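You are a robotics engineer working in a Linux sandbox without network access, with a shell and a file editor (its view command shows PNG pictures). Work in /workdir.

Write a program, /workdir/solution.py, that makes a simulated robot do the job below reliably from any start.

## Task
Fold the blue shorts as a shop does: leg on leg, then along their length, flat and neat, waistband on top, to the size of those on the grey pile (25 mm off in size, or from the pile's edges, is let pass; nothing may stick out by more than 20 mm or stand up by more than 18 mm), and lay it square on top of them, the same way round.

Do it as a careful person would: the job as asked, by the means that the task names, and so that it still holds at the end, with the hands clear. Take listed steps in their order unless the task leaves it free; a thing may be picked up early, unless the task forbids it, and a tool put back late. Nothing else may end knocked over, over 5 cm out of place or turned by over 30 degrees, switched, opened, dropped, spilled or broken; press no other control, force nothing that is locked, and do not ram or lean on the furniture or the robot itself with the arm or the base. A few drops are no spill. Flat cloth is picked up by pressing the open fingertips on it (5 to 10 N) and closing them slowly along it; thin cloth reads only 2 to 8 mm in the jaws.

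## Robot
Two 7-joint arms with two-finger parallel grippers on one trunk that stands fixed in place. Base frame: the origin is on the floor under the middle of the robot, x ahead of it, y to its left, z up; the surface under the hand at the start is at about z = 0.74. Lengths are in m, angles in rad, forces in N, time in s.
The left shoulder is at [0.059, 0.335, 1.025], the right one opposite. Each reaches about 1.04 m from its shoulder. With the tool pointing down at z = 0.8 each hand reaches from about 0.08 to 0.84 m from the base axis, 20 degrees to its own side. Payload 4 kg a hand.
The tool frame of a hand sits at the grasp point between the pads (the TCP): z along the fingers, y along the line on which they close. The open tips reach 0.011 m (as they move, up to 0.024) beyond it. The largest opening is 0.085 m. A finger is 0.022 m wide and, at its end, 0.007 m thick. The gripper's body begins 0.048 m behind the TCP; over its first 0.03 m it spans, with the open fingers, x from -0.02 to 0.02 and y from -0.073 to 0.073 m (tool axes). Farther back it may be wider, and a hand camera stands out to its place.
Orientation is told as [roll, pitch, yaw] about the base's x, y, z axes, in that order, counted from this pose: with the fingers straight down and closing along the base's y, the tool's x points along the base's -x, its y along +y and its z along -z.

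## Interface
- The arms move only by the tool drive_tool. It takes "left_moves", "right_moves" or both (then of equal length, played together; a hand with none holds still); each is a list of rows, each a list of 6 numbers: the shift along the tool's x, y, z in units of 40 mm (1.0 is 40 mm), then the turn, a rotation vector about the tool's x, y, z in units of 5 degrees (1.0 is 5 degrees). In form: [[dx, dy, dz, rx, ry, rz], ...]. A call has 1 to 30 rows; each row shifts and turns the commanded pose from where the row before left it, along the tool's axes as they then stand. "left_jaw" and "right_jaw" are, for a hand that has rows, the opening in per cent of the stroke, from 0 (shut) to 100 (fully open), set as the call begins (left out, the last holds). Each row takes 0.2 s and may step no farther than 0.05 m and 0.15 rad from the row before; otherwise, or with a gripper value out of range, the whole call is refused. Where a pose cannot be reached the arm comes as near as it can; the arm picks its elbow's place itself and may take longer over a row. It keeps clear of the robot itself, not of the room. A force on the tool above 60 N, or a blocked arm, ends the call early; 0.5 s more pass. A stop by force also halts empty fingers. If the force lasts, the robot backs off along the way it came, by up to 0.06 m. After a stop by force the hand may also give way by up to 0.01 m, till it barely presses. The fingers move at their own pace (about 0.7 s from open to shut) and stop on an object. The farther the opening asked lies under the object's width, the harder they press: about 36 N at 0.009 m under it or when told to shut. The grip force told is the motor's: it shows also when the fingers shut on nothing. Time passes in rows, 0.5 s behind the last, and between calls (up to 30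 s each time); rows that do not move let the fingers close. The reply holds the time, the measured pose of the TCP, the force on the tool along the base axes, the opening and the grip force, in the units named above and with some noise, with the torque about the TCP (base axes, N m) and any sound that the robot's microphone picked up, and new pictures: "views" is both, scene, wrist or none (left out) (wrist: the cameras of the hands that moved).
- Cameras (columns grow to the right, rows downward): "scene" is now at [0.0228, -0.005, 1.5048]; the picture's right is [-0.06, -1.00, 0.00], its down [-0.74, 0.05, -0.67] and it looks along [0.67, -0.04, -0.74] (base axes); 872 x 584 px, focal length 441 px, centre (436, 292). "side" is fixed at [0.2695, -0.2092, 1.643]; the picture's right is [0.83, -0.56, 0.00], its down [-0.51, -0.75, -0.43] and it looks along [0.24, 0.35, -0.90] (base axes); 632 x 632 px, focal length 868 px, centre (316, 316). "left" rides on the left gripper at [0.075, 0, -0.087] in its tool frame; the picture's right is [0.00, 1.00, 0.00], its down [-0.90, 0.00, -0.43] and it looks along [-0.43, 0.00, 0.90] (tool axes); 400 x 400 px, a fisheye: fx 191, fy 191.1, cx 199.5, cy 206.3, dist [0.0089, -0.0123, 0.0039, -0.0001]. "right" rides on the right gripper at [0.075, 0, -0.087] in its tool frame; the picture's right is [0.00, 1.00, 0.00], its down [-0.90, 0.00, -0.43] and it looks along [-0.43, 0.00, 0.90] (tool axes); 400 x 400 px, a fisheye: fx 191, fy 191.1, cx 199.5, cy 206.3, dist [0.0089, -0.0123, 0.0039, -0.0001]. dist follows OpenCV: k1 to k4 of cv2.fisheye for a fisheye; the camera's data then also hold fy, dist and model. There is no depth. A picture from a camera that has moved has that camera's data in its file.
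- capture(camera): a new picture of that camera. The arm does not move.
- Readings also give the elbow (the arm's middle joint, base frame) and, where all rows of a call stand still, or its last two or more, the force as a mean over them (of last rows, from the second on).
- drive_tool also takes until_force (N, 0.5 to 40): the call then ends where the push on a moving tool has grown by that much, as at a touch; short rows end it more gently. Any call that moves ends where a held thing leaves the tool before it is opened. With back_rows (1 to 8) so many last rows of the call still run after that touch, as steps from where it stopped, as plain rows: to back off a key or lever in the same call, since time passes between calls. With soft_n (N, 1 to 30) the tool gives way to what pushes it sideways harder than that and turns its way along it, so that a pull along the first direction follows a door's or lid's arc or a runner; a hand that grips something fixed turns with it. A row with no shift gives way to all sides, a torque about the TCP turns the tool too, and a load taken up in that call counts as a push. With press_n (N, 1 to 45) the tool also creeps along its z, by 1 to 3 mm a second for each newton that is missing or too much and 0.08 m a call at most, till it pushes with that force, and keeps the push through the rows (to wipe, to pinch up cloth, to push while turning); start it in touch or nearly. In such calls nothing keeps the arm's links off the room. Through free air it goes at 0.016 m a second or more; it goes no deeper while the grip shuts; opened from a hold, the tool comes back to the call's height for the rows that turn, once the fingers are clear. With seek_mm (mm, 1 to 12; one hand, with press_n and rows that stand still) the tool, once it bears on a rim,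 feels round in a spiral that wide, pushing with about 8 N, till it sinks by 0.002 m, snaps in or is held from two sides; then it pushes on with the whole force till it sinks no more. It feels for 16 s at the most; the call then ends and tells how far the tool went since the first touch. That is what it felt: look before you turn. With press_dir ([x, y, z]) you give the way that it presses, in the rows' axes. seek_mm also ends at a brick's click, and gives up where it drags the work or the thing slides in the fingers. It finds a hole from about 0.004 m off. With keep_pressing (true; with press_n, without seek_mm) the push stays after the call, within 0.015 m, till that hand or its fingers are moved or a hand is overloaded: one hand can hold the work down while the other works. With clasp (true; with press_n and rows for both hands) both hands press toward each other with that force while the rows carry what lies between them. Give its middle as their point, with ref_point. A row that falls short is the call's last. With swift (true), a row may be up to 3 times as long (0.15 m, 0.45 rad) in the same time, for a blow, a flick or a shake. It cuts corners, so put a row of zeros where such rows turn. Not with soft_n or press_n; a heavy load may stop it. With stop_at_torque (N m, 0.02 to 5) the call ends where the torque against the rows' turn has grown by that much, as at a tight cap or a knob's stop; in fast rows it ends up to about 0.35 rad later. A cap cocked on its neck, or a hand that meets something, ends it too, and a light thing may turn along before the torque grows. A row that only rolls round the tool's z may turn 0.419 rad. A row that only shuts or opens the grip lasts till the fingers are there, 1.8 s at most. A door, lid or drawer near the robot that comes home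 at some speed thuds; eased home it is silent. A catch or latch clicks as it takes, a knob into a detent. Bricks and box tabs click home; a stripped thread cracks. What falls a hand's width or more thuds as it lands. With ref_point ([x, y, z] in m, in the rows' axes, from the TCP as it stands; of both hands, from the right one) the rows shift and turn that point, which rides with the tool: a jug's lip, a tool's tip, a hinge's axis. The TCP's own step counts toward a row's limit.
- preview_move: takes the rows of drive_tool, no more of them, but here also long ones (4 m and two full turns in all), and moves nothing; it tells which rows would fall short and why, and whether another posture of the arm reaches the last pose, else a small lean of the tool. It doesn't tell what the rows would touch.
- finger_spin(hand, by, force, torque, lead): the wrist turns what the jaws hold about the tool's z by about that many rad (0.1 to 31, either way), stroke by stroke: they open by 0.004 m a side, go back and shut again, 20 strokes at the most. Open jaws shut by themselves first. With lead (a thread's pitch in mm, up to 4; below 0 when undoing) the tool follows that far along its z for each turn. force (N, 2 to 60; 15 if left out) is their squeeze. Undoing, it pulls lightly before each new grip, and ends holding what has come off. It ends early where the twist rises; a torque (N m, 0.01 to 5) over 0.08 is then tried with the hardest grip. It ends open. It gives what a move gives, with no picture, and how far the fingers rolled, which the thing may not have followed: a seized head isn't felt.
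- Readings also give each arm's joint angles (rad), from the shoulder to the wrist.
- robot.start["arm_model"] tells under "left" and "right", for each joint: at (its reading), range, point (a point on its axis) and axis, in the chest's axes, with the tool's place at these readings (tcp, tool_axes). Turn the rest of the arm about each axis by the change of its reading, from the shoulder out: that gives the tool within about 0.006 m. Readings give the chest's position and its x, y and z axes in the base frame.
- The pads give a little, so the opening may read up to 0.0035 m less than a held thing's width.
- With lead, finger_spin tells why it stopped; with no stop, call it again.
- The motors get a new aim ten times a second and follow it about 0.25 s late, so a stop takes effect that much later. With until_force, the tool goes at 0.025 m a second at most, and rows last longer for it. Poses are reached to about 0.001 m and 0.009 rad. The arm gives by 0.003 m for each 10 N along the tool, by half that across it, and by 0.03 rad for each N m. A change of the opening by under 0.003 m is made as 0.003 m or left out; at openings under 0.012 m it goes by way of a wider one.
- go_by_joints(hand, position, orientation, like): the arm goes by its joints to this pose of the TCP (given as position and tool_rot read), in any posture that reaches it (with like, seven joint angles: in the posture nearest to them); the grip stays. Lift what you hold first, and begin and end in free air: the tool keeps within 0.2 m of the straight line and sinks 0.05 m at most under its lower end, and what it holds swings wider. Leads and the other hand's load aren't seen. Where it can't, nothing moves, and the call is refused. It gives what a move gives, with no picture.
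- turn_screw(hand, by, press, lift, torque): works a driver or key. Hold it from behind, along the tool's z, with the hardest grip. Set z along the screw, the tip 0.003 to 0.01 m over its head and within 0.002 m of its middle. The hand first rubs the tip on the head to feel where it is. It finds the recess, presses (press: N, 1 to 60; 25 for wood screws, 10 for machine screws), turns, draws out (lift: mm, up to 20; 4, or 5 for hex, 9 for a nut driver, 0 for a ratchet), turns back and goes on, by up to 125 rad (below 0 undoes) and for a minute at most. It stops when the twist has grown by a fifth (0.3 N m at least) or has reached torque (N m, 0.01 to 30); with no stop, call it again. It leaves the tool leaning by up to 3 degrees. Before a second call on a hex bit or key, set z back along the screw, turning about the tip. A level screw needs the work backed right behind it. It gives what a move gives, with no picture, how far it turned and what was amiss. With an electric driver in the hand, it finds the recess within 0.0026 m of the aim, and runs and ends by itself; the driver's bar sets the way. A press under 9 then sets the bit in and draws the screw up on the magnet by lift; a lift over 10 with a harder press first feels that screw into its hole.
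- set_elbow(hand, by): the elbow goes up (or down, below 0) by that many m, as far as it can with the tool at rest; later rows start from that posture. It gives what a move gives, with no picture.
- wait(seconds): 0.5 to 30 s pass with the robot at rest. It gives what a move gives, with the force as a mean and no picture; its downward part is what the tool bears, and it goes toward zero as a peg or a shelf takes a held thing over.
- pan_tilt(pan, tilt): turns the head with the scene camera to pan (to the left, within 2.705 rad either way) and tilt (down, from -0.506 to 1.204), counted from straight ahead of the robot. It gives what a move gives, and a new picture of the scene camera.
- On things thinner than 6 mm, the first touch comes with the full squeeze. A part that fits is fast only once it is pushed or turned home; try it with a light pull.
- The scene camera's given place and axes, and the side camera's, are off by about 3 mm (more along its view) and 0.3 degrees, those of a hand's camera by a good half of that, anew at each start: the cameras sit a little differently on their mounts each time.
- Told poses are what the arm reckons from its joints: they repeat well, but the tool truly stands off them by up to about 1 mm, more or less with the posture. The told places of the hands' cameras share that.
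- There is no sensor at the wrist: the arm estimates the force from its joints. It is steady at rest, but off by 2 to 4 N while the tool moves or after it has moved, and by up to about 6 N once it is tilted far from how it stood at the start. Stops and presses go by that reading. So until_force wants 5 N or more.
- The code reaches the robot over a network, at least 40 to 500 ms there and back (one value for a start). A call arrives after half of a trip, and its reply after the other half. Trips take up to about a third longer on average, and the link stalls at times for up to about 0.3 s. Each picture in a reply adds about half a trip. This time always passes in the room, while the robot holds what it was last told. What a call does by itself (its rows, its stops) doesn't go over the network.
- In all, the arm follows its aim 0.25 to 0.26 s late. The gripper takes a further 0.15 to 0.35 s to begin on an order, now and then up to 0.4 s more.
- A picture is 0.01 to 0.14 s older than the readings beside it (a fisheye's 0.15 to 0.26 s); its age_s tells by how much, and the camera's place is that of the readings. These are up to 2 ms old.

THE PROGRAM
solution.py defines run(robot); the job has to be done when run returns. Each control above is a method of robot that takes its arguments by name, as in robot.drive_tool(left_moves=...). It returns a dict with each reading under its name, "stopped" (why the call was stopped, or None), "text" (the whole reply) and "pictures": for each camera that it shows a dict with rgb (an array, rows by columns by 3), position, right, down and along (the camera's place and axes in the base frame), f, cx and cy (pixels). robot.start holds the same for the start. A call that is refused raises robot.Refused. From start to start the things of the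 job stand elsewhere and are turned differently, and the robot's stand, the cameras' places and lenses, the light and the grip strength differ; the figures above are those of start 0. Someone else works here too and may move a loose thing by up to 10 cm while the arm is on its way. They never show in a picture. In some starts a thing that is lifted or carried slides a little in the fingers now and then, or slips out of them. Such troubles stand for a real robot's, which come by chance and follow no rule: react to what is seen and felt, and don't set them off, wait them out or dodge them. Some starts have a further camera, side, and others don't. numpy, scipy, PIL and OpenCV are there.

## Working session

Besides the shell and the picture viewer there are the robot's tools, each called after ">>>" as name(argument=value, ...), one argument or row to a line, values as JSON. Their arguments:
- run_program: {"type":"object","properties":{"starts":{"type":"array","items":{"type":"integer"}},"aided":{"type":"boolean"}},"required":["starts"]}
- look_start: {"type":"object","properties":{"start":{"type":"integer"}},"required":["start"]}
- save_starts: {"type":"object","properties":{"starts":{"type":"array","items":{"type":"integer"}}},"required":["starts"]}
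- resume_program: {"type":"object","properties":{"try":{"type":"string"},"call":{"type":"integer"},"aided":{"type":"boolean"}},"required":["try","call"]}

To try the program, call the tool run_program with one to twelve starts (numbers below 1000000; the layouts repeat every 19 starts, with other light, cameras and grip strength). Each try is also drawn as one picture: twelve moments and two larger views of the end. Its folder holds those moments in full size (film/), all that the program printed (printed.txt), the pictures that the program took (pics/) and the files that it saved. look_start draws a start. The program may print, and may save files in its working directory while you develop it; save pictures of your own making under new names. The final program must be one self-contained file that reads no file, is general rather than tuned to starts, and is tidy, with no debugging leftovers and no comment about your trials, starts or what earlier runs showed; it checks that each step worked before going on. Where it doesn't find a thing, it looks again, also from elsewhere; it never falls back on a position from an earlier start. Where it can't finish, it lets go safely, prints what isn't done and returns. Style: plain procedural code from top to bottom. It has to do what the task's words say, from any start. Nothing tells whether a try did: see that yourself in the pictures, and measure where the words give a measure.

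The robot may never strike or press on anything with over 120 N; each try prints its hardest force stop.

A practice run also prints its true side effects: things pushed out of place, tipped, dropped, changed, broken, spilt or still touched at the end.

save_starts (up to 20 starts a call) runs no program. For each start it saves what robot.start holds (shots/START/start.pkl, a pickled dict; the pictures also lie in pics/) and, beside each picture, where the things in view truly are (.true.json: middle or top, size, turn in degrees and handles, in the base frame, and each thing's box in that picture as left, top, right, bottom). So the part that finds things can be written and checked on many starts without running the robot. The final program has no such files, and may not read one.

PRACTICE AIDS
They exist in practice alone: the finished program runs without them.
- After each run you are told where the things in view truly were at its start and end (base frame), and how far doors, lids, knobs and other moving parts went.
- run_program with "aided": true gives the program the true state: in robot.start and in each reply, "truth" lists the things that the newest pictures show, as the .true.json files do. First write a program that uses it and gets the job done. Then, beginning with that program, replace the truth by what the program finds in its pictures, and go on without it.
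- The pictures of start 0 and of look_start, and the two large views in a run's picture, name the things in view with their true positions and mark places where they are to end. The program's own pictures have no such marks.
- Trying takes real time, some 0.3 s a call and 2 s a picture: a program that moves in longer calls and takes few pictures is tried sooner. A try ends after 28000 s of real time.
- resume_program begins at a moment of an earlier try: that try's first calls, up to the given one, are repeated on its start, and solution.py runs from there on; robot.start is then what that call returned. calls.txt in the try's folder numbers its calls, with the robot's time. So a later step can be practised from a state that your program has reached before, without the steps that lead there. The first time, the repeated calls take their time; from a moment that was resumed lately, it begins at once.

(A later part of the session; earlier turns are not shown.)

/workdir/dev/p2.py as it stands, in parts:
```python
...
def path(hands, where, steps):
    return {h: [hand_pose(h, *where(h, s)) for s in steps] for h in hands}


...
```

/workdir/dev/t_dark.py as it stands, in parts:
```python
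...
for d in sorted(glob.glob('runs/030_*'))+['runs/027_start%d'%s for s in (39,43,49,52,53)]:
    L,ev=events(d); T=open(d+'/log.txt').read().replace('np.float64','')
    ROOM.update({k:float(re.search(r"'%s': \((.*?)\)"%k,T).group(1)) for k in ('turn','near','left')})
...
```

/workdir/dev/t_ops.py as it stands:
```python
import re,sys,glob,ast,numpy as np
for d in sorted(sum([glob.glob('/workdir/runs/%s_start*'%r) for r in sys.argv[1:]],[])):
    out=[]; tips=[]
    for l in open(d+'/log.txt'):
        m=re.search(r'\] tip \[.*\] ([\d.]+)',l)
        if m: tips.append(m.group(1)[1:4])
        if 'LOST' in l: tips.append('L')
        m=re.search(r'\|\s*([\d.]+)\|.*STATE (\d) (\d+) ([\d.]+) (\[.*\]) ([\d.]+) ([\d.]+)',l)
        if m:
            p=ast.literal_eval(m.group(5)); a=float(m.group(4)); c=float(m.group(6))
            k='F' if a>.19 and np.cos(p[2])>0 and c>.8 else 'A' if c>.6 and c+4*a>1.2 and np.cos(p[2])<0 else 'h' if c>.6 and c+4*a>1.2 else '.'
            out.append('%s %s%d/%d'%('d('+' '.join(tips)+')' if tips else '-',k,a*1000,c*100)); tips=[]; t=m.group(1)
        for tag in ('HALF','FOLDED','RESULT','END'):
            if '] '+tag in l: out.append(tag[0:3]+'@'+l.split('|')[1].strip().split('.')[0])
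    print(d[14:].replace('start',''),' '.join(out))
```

View /workdir/dev/v.png

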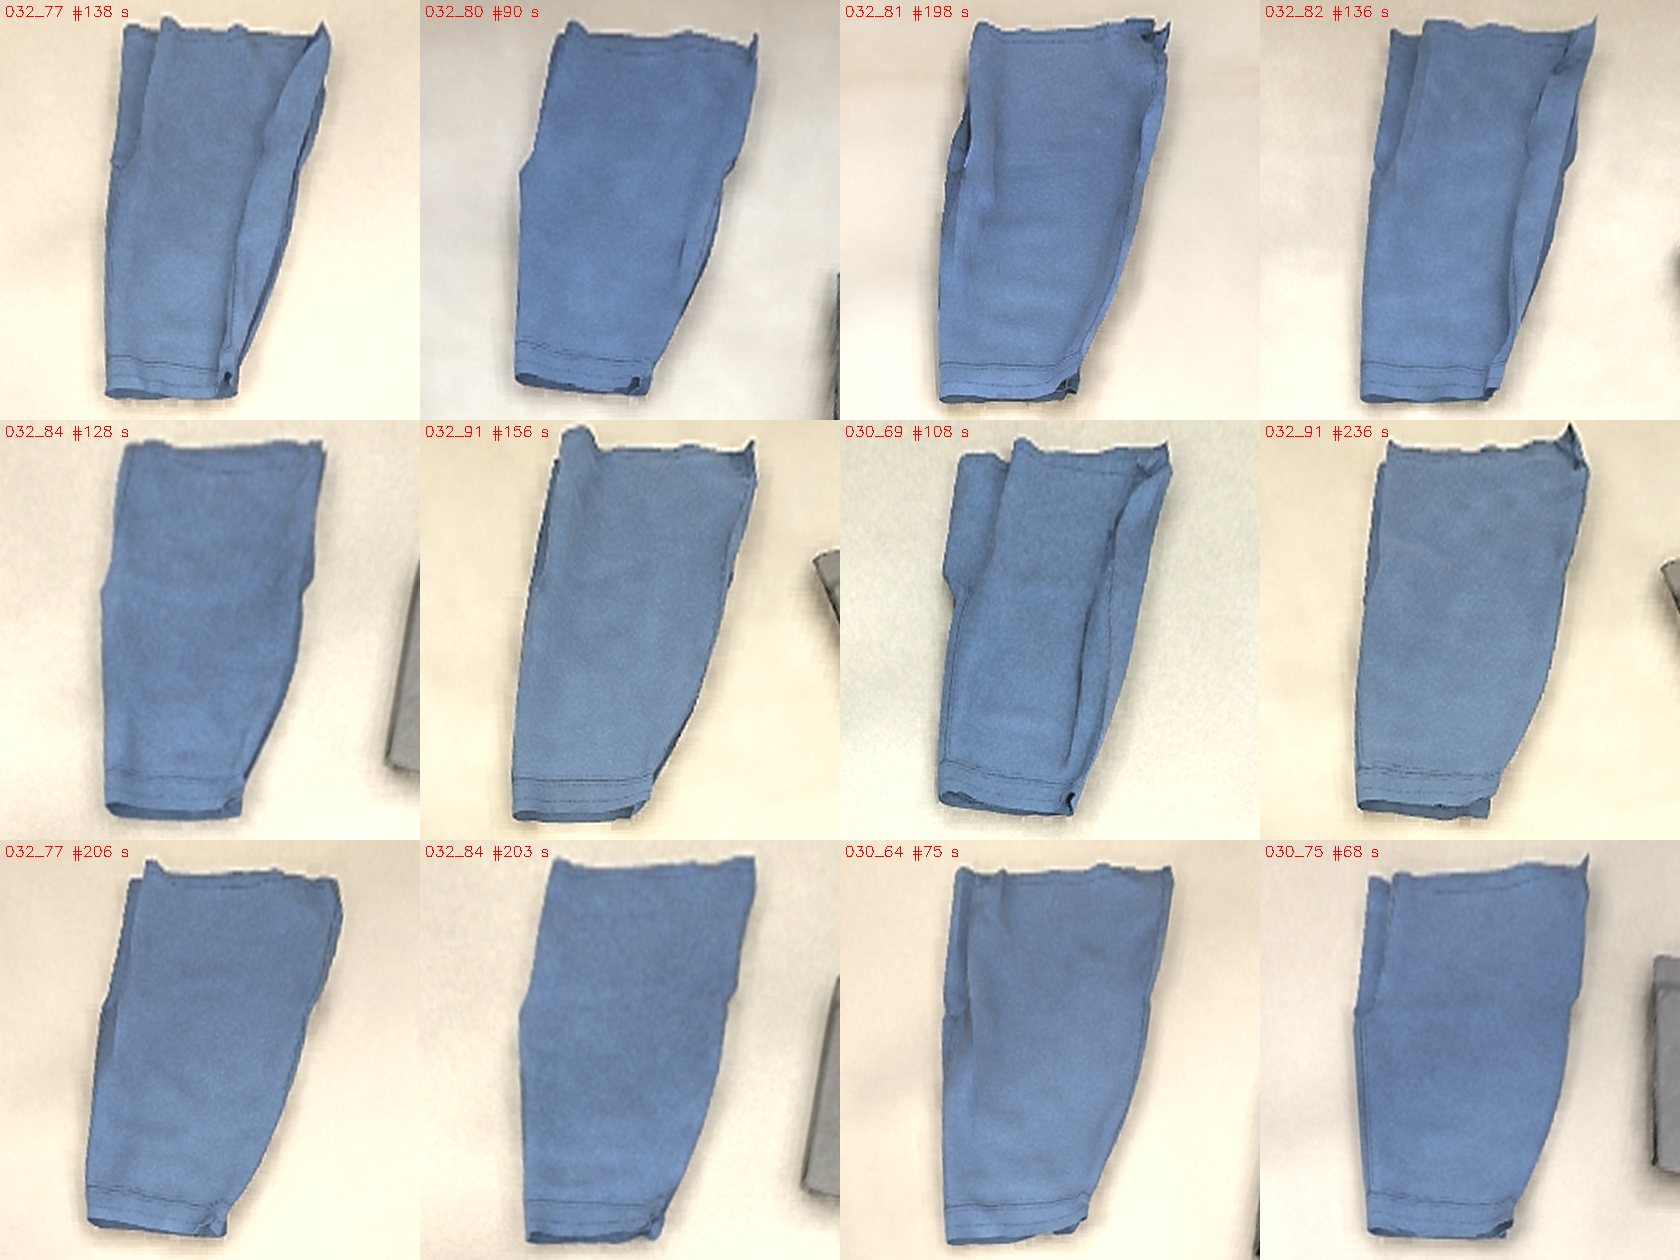

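```bash
cd /workdir; PX=400 COLS=4 HALF=0.38 python3 dev/pick.py 032_86:56:s:t 032_86:110:s:t 032_86:124:s:t 032_86:137:s:t 032_86:151:s:t 032_86:163:s:t 032_86:177:s:t 032_86:188:s:t 032_86:204:s:t 032_86:215:s:t 032_86:254:s:t 032_86:265:s:t; grep -E "SETUP|HANG| leg " runs/032_start86/log.txt | sed 's/np.float64//g' | cut -c1-330; grep -E "STATE|SETUP" runs/030_start67/log.txt | sed 's/np.float64//g'| cut -c1-330
```

```text
[5| 17.6|  29] SETUP {} {'turn': (0.0), 'near': (0.47154019041672857), 'left': (0.43964476353987647), 'pile': array([ 0.71515314, -0.5936507 , -0.10642587]), 'edge': (-0.42419294321633894), 'waist': (0.4915401904167286), 'middle': (0.11964476353987646), 'lane': (0.6515401904167286)}
[11| 36.3| 316] HANG 1.46 0.7
[21| 57.8| 556] HANG 1.46 0.7
[28| 77.8| 767] HANG 1.24 0.51
[41|106.5| 956] HANG 1.46 0.7
[48|123.8|1102] HANG 1.24 0.51
[61|151.8|1288] HANG 1.24 0.51
[75|181.3|1465] HANG 1.46 0.7
[82|200.9|1640] HANG 1.24 0.51
[95|230.8|1852] HANG 1.46 0.7
[102|251.4|2040] HANG 1.24 0.51
[115|280.8|2229] HANG 1.24 0.51
[129|316.9|2455] HANG 1.24 0.51
[142|346.9|2639] HANG 1.24 0.51
[156|379.2|2833] HANG 1.26 0.47
[168|411.8|3000] HANG 1.24 0.51
[182|445.5|3189] HANG 1.26 0.47
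[193|474.4|3375] HANG 1.24 0.51
[209|509.4|3576] HANG 1.26 0.47
[215|523.3|3664] leg 1 [0.467, 0.244] [0.441, 0.074] 0.284 0.275
[215|523.3|3664] leg -1 [0.458, 0.267] [0.448, 0.048] 0.336 0.307
[220|536.6|3730] HANG 1.24 0.51
[237|575.4|3937] HANG 1.46 0.7
[244|596.5|4198] HANG 1.24 0.51
[259|628.0|4419] HANG 1.26 0.47
[270|657.5|4629] HANG 1.24 0.51
[286|690.5|4891] HANG 1.26 0.47
[5| 20.1|  36] SETUP {'hangview': {'views': 'scene'}} {'turn': (-0.008726646259971648), 'near': (0.47194058899960045), 'left': (0.4504275861840148), 'pile': array([ 0.68966733, -0.58854199, -0.09840333]), 'edge': (-0.41503788878016135), 'waist': (0.49194058899960047), 'middle': (0.1304275861840148), 'lane': (0.6519405889996004)}
[6| 20.1|  38] STATE 0 0 0.051 [0.552, -0.264, -0.377] 0.401 0.366
[35| 98.6|1295] STATE 1 0 0.097 [0.681, 0.026, 2.615] 0.46 0.451
[64|159.9|2035] STATE 1 0 0.155 [0.842, 0.074, 2.995] 0.934 0.404
[75|188.1|2274] STATE 0 1 0.204 [0.495, 0.116, -0.079] 0.782 0.424
[90|226.2|2571] STATE 1 1 0.169 [0.897, 0.123, 3.137] 0.995 0.411
[101|258.0|2825] STATE 0 2 0.199 [0.472, 0.101, 0.028] 0.955 0.414
[116|299.3|3071] STATE 1 2 0.17 [0.895, 0.13, 3.127] 0.997 0.346
[127|329.6|3255] STATE 0 3 0.222 [0.484, 0.131, -0.025] 0.976 0.428
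```

View /workdir/dev/v.png

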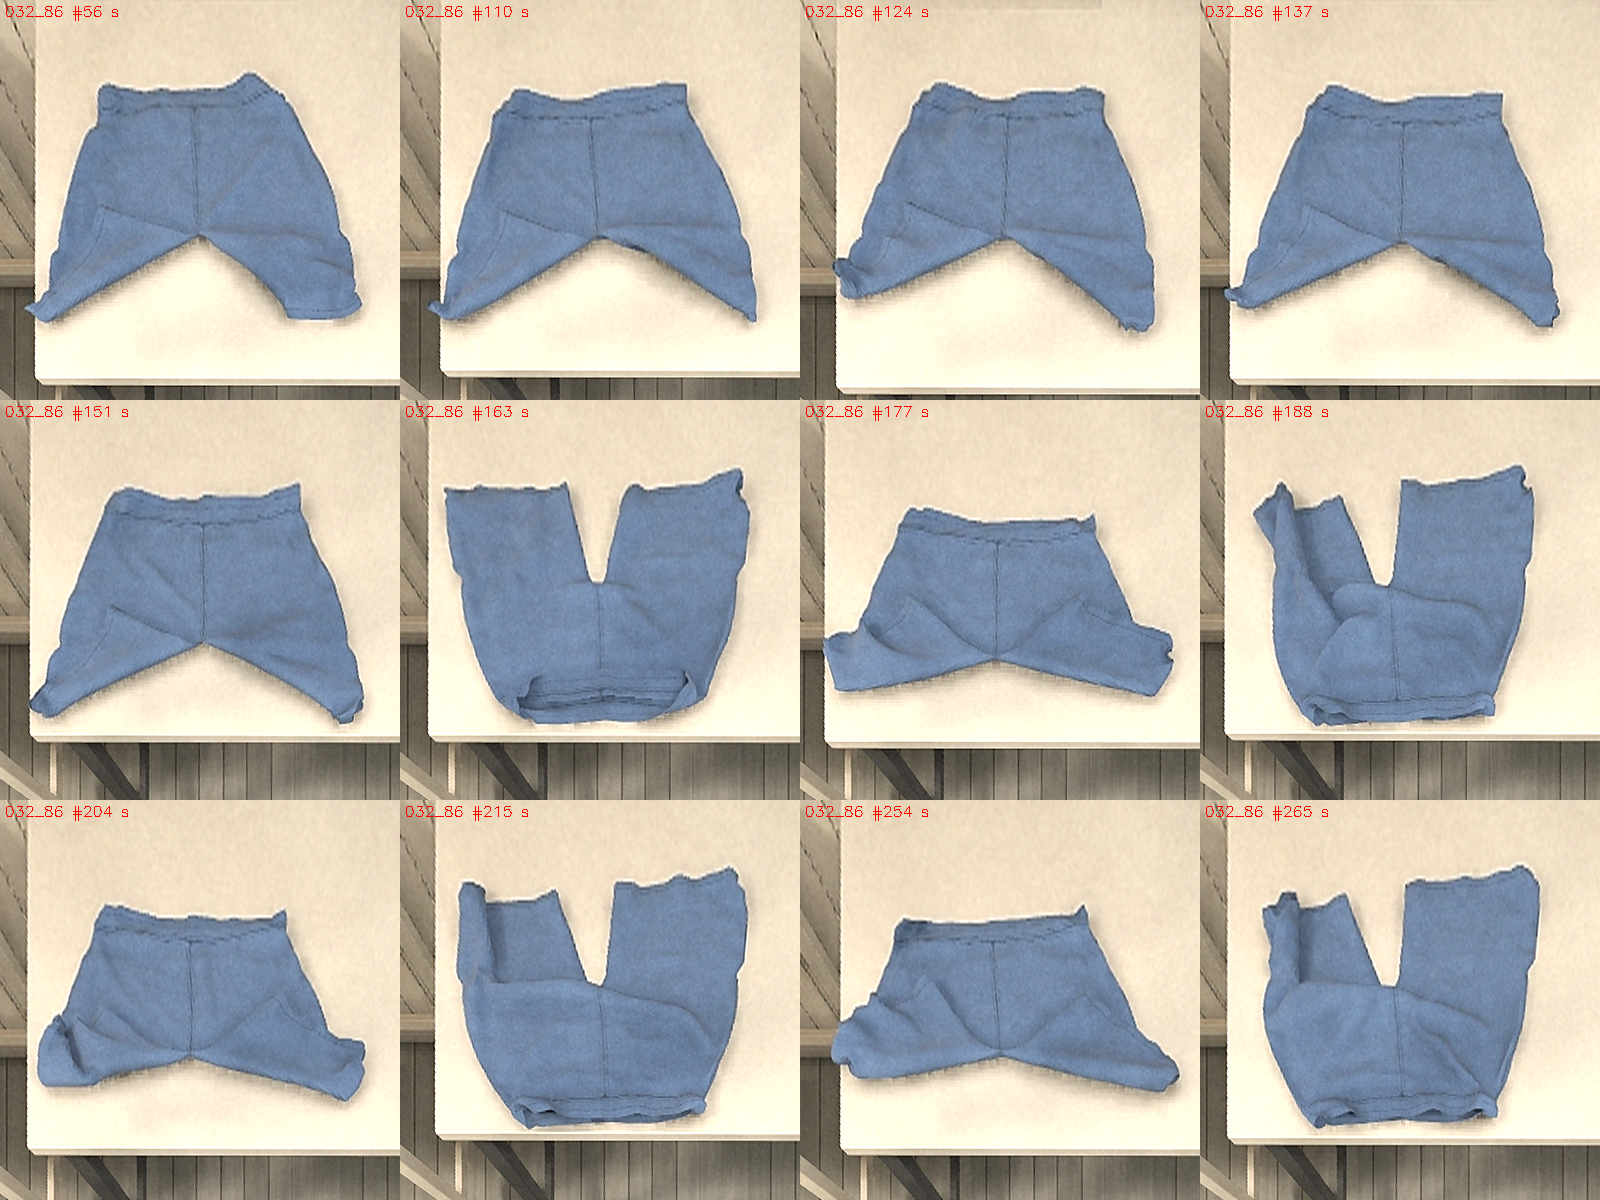

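```bash
cd /workdir; cat > dev/t_tr.py <<'E'
import glob,re,sys
rows=[]
for r in sys.argv[1:]:
  for d in sorted(glob.glob('runs/%s_start*'%r)):
    L=open(d+'/log.txt').read().replace('np.float64','').split('\n'); s=int(d.split('start')[1]); tr=None
    for i,l in enumerate(L):
        m=re.search(r'SETUP.*near\': \(([\d.]+)\).*middle\': \(?([\d.-]+)',l)
        if m: near,mid=map(float,m.groups())
        m=re.search(r'HANG 1.26 ([\d.]+)',l)
        if m: tr=float(m.group(1)); t0=None
        m=re.search(r'\|\s*([\d.]+)\|.*drive (\d+) swift',l)
        if tr and m and t0 is None:
            tp=float(re.search(r'\|\s*([\d.]+)\|',L[i-1]).group(1)); t0=(int(m.group(2)),round(float(m.group(1))-tp,1))
        if tr and 'STATE' in l:
            ok=any('HALF' in x for x in L[i:i+40]) and not any('HANG' in x for x in L[i:i+25])
            rows.append((tr,s%19,d[5:],round(near,2),round(mid,2),t0,l.split('STATE')[1],ok)); tr=None
for x in sorted(rows): print(*x)
E
python3 dev/t_tr.py 030 032
```

```text
0.45 10 030_start67 0.47 0.13 (17, 5.0)  0 1 0.204 [0.495, 0.116, -0.079] 0.782 0.424 False
0.47 9 030_start66 0.32 0.36 (17, 5.3)  0 1 0.221 [0.387, 0.326, -0.0] 0.988 0.324 True
0.47 10 030_start67 0.47 0.13 (17, 5.1)  0 3 0.222 [0.484, 0.131, -0.025] 0.976 0.428 True
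0.47 10 030_start67 0.47 0.13 (18, 5.4)  0 2 0.199 [0.472, 0.101, 0.028] 0.955 0.414 False
0.47 10 032_start86 0.47 0.12 (17, 5.0)  0 4 0.195 [0.495, 0.114, 0.063] 0.963 0.424 False
0.47 10 032_start86 0.47 0.12 (17, 5.1)  0 1 0.207 [0.493, 0.098, 0.085] 0.913 0.486 False
0.47 10 032_start86 0.47 0.12 (17, 5.1)  0 2 0.189 [0.489, 0.112, 0.068] 0.896 0.452 False
0.47 10 032_start86 0.47 0.12 (17, 5.1)  0 3 0.204 [0.485, 0.112, 0.071] 0.985 0.451 False
0.47 17 030_start74 0.22 0.44 (17, 4.8)  0 1 0.207 [0.393, 0.323, -0.007] 0.957 0.48 False
0.47 17 030_start74 0.22 0.44 (17, 5.0)  0 2 0.216 [0.409, 0.322, 0.016] 0.991 0.365 True
0.49 13 030_start70 0.32 0.44 (17, 5.2)  0 2 0.216 [0.409, 0.343, -0.0] 0.989 0.375 True
0.49 13 030_start70 0.32 0.44 (17, 5.3)  0 1 0.212 [0.394, 0.351, -0.024] 0.978 0.33 False
0.51 14 030_start71 0.42 0.14 (18, 5.3)  0 1 0.215 [0.443, 0.117, 0.082] 0.993 0.409 True
0.57 0 030_start114 0.28 0.09 (19, 5.5)  0 1 0.219 [0.409, 0.089, 0.014] 0.98 0.342 True
0.57 1 032_start77 0.27 0.09 (18, 5.6)  0 3 0.213 [0.396, 0.113, 0.007] 0.988 0.434 True
0.57 1 032_start77 0.27 0.09 (18, 5.7)  0 2 0.224 [0.398, 0.105, -0.006] 0.994 0.363 True
0.57 1 032_start77 0.27 0.09 (18, 5.8)  0 1 0.219 [0.403, 0.094, 0.036] 0.998 0.37 True
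0.57 3 030_start60 0.27 0.02 (18, 5.1)  0 1 0.224 [0.397, 0.009, 0.032] 0.998 0.352 True
0.57 3 032_start79 0.27 0.02 (18, 5.2)  0 1 0.22 [0.396, 0.015, 0.05] 0.997 0.358 True
0.57 3 032_start79 0.27 0.02 (18, 6.0)  0 2 0.217 [0.379, 0.026, 0.036] 0.999 0.372 True
0.57 4 032_start80 0.23 0.09 (18, 5.6)  0 2 0.131 [0.385, 0.093, 0.011] 0.48 0.39 False
0.57 4 032_start80 0.23 0.09 (18, 5.8)  0 1 0.214 [0.406, 0.091, -0.011] 0.997 0.36 True
0.57 5 032_start81 0.37 0.08 (18, 5.2)  0 3 0.224 [0.415, 0.077, 0.024] 0.994 0.346 True
0.57 5 032_start81 0.37 0.08 (18, 5.5)  0 1 0.222 [0.415, 0.069, 0.06] 0.994 0.39 True
0.57 5 032_start81 0.37 0.08 (18, 5.6)  0 2 0.225 [0.416, 0.084, 0.026] 0.994 0.421 True
0.57 6 030_start63 0.22 0.06 (18, 5.2)  0 1 0.22 [0.401, 0.055, 0.068] 0.992 0.379 True
0.57 6 032_start82 0.22 0.08 (18, 5.4)  0 3 0.228 [0.391, 0.071, 0.02] 0.986 0.412 True
0.57 6 032_start82 0.22 0.08 (18, 5.4)  0 4 0.226 [0.406, 0.082, -0.027] 0.99 0.358 False
0.57 6 032_start82 0.22 0.08 (18, 5.5)  0 1 0.215 [0.4, 0.081, -0.006] 0.929 0.379 False
0.57 6 032_start82 0.22 0.08 (18, 5.6)  0 2 0.222 [0.405, 0.085, -0.0] 0.998 0.385 False
0.57 7 030_start64 0.22 0.09 (18, 5.6)  0 1 0.222 [0.38, 0.074, 0.033] 0.982 0.382 True
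0.57 8 032_start84 0.33 0.14 (18, 5.7)  0 1 0.22 [0.408, 0.134, 0.049] 0.997 0.399 True
0.57 8 032_start84 0.33 0.14 (18, 6.3)  0 2 0.228 [0.406, 0.134, 0.056] 0.988 0.397 True
0.57 11 032_start87 0.37 0.09 (18, 5.5)  0 1 0.223 [0.412, 0.092, -0.024] 0.992 0.336 True
0.57 12 030_start69 0.38 0.08 (18, 5.2)  0 1 0.218 [0.414, 0.076, 0.008] 0.994 0.337 False
0.57 12 030_start69 0.38 0.08 (18, 5.2)  0 2 0.22 [0.417, 0.076, 0.035] 0.998 0.348 True
0.57 15 032_start91 0.32 0.09 (18, 5.5)  0 3 0.224 [0.387, 0.09, -0.01] 0.976 0.444 True
0.57 15 032_start91 0.32 0.09 (18, 5.5)  0 5 0.218 [0.404, 0.091, 0.037] 0.991 0.394 True
0.57 15 032_start91 0.32 0.09 (18, 5.6)  0 4 0.213 [0.407, 0.092, 0.065] 0.997 0.381 False
0.57 15 032_start91 0.32 0.09 (18, 5.7)  0 1 0.22 [0.393, 0.105, -0.023] 0.988 0.389 False
0.57 15 032_start91 0.32 0.09 (18, 5.7)  0 2 0.223 [0.39, 0.089, -0.014] 0.983 0.442 False
0.57 16 030_start73 0.32 0.09 (18, 5.4)  0 1 0.226 [0.394, 0.085, 0.025] 0.995 0.372 False
0.57 16 030_start73 0.32 0.09 (18, 5.5)  0 2 0.231 [0.393, 0.084, 0.007] 0.993 0.373 False
0.57 16 030_start73 0.32 0.09 (18, 5.6)  0 3 0.218 [0.402, 0.084, 0.04] 0.998 0.389 True
0.57 18 030_start75 0.37 0.09 (18, 6.5)  0 1 0.223 [0.406, 0.088, 0.049] 0.996 0.359 True
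```

```bash
cd /workdir; sed -n '/^def far_tip_and_end/,/^def take_tips/p;/^def spread/,/^# ----/p' dev/old6_p3.py; python3 dev/t_ops.py 028 029 030 2>&1 | cut -c1-260
```

```text
def far_tip_and_end(mask):
    """The shorts lie as a triangle: its far tip and the end farther from it are the two hems."""
    P = GRID[mask]
    far = extreme(P, ROOM['turn'])
    return [far, max((extreme(P, ROOM['turn'] + a) for a in (2., -2.)), key=lambda p: np.linalg.norm(far - p))]


def waist_corners(mask, pose):
    return {side: corner_near(mask, placed(SEAM[0] * [1, side], pose), pose[2] + side * 0.75 * np.pi) for side in (1, -1)}


def diagonal(mask, pose):
    """The waistband is turned over somewhere: hanging from its sharper end and the opposite hem, it falls out."""
    P, corners = GRID[mask], waist_corners(mask, pose)
    side = min(corners, key=lambda s: filled(P, corners[s]))
    return [corners[side], extreme(P, pose[2] - side * 0.8)]


def take_tips(robot, mask, tips):
def spread(robot):
    """Work the shorts from a heap to lying flat. Each time they have to be laid again, a little more is let pass."""
    stretched = False
    while STATE['t'] < TIME_LIMIT:
        mask = look(robot)
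        pose, contrast = max((fit(mask, HIPS, ROOM['turn'] + a, 35, 0.02) for a in (0, np.pi)), key=lambda f: f[1].mean())
        facing = np.cos(pose[2] - ROOM['turn'])
        hips = contrast.mean() > max(0.6, 1.2 - 4 * area(mask))
        blunt = max(filled(GRID[mask], p) for p in waist_corners(mask, pose).values())
        slack = np.clip(0.006 * (COUNT['lays'] - 1), 0, 0.035)
        say('STATE', int(stretched), COUNT['lays'], area(mask), pose, contrast.mean(), blunt)
        if facing > 0.96 and contrast.mean() > 0.955 and blunt < 0.43 + 2 * slack and lies_flat(mask, pose, slack):
            return
        triangle, stretched = stretched and not hips and area(mask) > 0.118, False
        try:
            if hips and facing < 0 and (blunt < 0.44 or COUNT['diagonals'] > COUNT['lays']):
                lay_flat(robot, mask, pose)
                COUNT['lays'] += 1
                continue
            if hips and facing < 0:
                COUNT['diagonals'] = COUNT['lays'] + 1
                take_tips(robot, mask, diagonal(mask, pose))
            elif hips:
                take_tips(robot, mask, [extreme(GRID[mask], pose[2] + a) for a in (0.85, -0.85)])
            elif triangle:
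                take_tips(robot, mask, far_tip_and_end(mask))
            else:
                draw_out(robot, mask)
            lay_wide(robot)
            stretched = not triangle
        except (Lost, robot.Refused) as why:
            say('LOST', str(why))
            put_down(robot)
    raise Hopeless('the shorts would not lie flat')


# ---------------------------------------------------------------- folding
030_114 - .48/40 d(.28 .48) A127/71 - F219/98 HAL@134 FOL@164 RES@201
030_60 - .50/40 d(.31 .50) .113/51 d(.59) A171/98 - F224/99 HAL@164 FOL@190 RES@240
030_63 - .48/39 d(.3 .35 .60) A172/97 - .130/49 - .96/45 d(.59) A168/99 - F220/99 HAL@246 FOL@274 RES@309
030_64 - .49/40 d(.34 .51) .76/63 d(.58) A169/99 - F222/98 HAL@176 FOL@205 RES@239
030_66 - .49/36 d(.33 .56) A173/99 - F221/98 HAL@162 FOL@197 RES@239
030_67 - .51/40 d(.37 .53) .97/46 d(.56) A155/93 - h204/78 - A169/99 - F199/95 - A170/99 - F222/97 HAL@354 FOL@389 RES@450
030_69 - .52/40 d(.36 .50) .102/55 d(.50 .56) A174/98 - F218/99 - A172/99 - F220/99 HAL@251 FOL@279 RES@330
030_70 - .49/37 d(.29 .62) A180/98 - F212/97 - A168/96 - F216/98 HAL@208 FOL@241 FOL@268 RES@309
030_71 - .49/40 d(.31 .56) .125/67 - h172/65 d(L) .77/40 d(.50 .63) A171/99 - F215/99 HAL@276 FOL@306 RES@346
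030_73 - .49/42 d(.34 .45 .50) A153/96 - F226/99 - A172/99 - F231/99 d(L L) .158/58 d(.50 .47 .55) A178/99 - F218/99 HAL@356 FOL@387 RES@435
030_74 - .49/36 d(.35 .57) A185/99 - F207/95 - A165/99 - F216/99 HAL@189 FOL@216 RES@252
030_75 - .50/40 d(.33 .54) .142/50 - A164/99 - F223/99 HAL@182 FOL@216 RES@279
```

```bash
cd /workdir; ls runs/032_start77/film | head -20; head -5 runs/032_start77/calls.txt; grep -n -B14 "\] HALF" runs/032_start82/log.txt | sed 's/np.float64//g' | cut -c1-260 | head -30
```

```text
00_0s.png
01_32s.png
02_65s.png
03_115s.png
04_155s.png
05_227s.png
06_289s.png
07_337s.png
08_387s.png
09_441s.png
10_490s.png
11_544s.png
1 7.6 s go_by_joints
2 15.1 s go_by_joints
3 16.6 s pan_tilt
4 18.4 s pan_tilt
5 18.8 s capture
214-[128|310.1|2491] PIC
215-[128|310.1|2491]    TRUTH 0.773 0.93 [[0.87, -0.209, 0.755], [0.845, 0.363, 0.749], [0.397, 0.243, 0.749], [0.409, -0.1, 0.754]] [0.385, 0.068, 0.742] [[0.855, 0.368, 0.741], [0.392, 0.243, 0.742], [0.393, -0.104, 0.755], [0.87, -0.209, 0.755]]
216-[128|310.1|2491]   drive 11 views=wrist left_ja=31 right_j=31 swift=True  ('l', [0.862, 0.38, 0.856, 0.414, -0.315, -0.651], [-0.8, 0.1, -1.8], 0.0256, [-0.4, -0.8, 0.7]) ('r', [0.409, 0.246, 0.854, 0.0, 0.0, 0.805], [-1.2, 1.0, 0.3], 0.0256, [0.8, -0.8, -
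217-[128|310.1|2491] pinch ('left', [0.867, 0.382], [0.851, 0.346]) ('right', [0.406, 0.25], [0.399, 0.25])
218-[129|311.9|2496]   drive 3   ('l', [0.849, 0.342, 0.771, 0.318, -0.243, -0.651], [-0.3, -0.1, 3.9], 0.0256, [-0.3, -0.7, 0.6]) ('r', [0.403, 0.247, 0.769, 0.0, 0.0, 0.805], [0.3, 1.7, 7.9], 0.0256, [0.8, -0.8, -0.6])
219-[130|313.0|2505]   drive 2 press_n=7  ('l', [0.848, 0.347, 0.767, 0.315, -0.24, -0.646], [-2.1, -0.1, 5.3], 0.0256, [-0.3, -0.7, 0.6]) ('r', [0.406, 0.244, 0.766, 0.004, -0.011, 0.8], [-0.4, 1.2, 7.6], 0.0256, [0.8, -0.8, -0.6])
220-[131|314.6|2517]   drive 1 press_n=7 left_ja=0 right_j=0  ('l', [0.849, 0.346, 0.768, 0.317, -0.244, -0.657], [-2.6, -0.1, 7.3], 0.0024, [-0.3, -0.7, 0.6]) ('r', [0.407, 0.244, 0.767, 0.008, -0.008, 0.798], [1.0, 1.3, 7.2], 0.0024, [0.8, -0.8, -0.6])
221-[131|314.6|2517] hem -0.3 0.018 [0.835, -0.208, 0.772, 0.787, -0.55, 0.695]
222-[132|319.9|2572]   drive 22   ('l', [0.835, -0.208, 0.772, 0.787, -0.55, 0.695], [-2.8, 0.9, 3.4], 0.0024, [0.6, -0.1, -1.6]) ('r', [0.411, -0.11, 0.778, -0.012, 0.6, -0.759], [1.7, 1.1, 2.8], 0.002, [-0.4, -0.8, -1.1])
223-[133|321.3|2587]   drive 1 left_ja=26 right_j=26  ('l', [0.835, -0.208, 0.772, 0.787, -0.55, 0.695], [-1.3, 0.4, 3.7], 0.0224, [0.6, -0.1, -1.6]) ('r', [0.411, -0.11, 0.778, -0.012, 0.6, -0.759], [0.3, 1.2, 1.0], 0.022, [-0.4, -0.8, -1.1])
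224-[134|322.6|2600]   drive 2   ('l', [0.81, -0.188, 0.833, 0.779, -0.541, 0.701], [-1.3, 0.0, -1.2], 0.0224, [0.6, -0.1, -1.6]) ('r', [0.412, -0.133, 0.861, -0.012, 0.6, -0.759], [-0.4, 0.1, 0.6], 0.022, [-0.6, -1.1, -1.2])
225-[135|325.9|2611]   drive 11 swift=True  ('l', [0.38, 0.57, 1.08, 0.0, 0.0, 0.0], [-0.9, -0.2, -0.4], 0.0224, [-1.4, -1.1, 0.3]) ('r', [0.38, -0.57, 1.08, 0.0, 0.0, 0.0], [0.8, -0.3, 1.5], 0.022, [-1.5, -1.6, -0.0])
226-[136|325.9|2613] PIC
227-[136|325.9|2613]    TRUTH 0.783 0.45 [[0.871, -0.221, 0.746], [0.833, -0.214, 0.763], [0.401, -0.114, 0.768], [0.415, -0.099, 0.748]] [0.398, 0.058, 0.758] [[0.397, 0.059, 0.748], [0.401, -0.114, 0.768], [0.863, -0.228, 0.751], [0.863, 0.02, 0.741]]
228:[136|325.9|2613] HALF [0.41, 0.055, 0.033] 0.971 0.109 [[-0.011, -0.304], [0.47, 0.001]]
```

```bash
cd /workdir; cat > dev/t_mid.py <<'E'
import glob,re,os
for d in sorted(glob.glob('runs/0[23]*_start*')):
    if not os.path.exists(d+'/log.txt') or int(d[5:8])<25: continue
    L=open(d+'/log.txt').read().split('\n')
    for i,l in enumerate(L):
        m=re.match(r'\[(\d+)\|\s*([\d.]+)\|.*\] hem ',l)
        if m:
            t0=float(m.group(2)); t1=float(re.match(r'\[(\d+)\|\s*([\d.]+)',L[i+1]).group(2))
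            for f in glob.glob(d+'/film/*s.png'):
                t=float(re.search(r'_(\d+)s',f).group(1))
                if t0<t<t1+0.5: print(f,round((t-t0)/(t1-t0),2))
E
python3 dev/t_mid.py
```

```text
runs/027_start39/film/09_239s.png 0.95
runs/030_start114/film/08_128s.png 0.96
runs/030_start60/film/08_150s.png 0.01
runs/030_start66/film/08_156s.png 1.02
runs/030_start71/film/09_270s.png 0.93
runs/032_start79/film/04_138s.png 0.06
```

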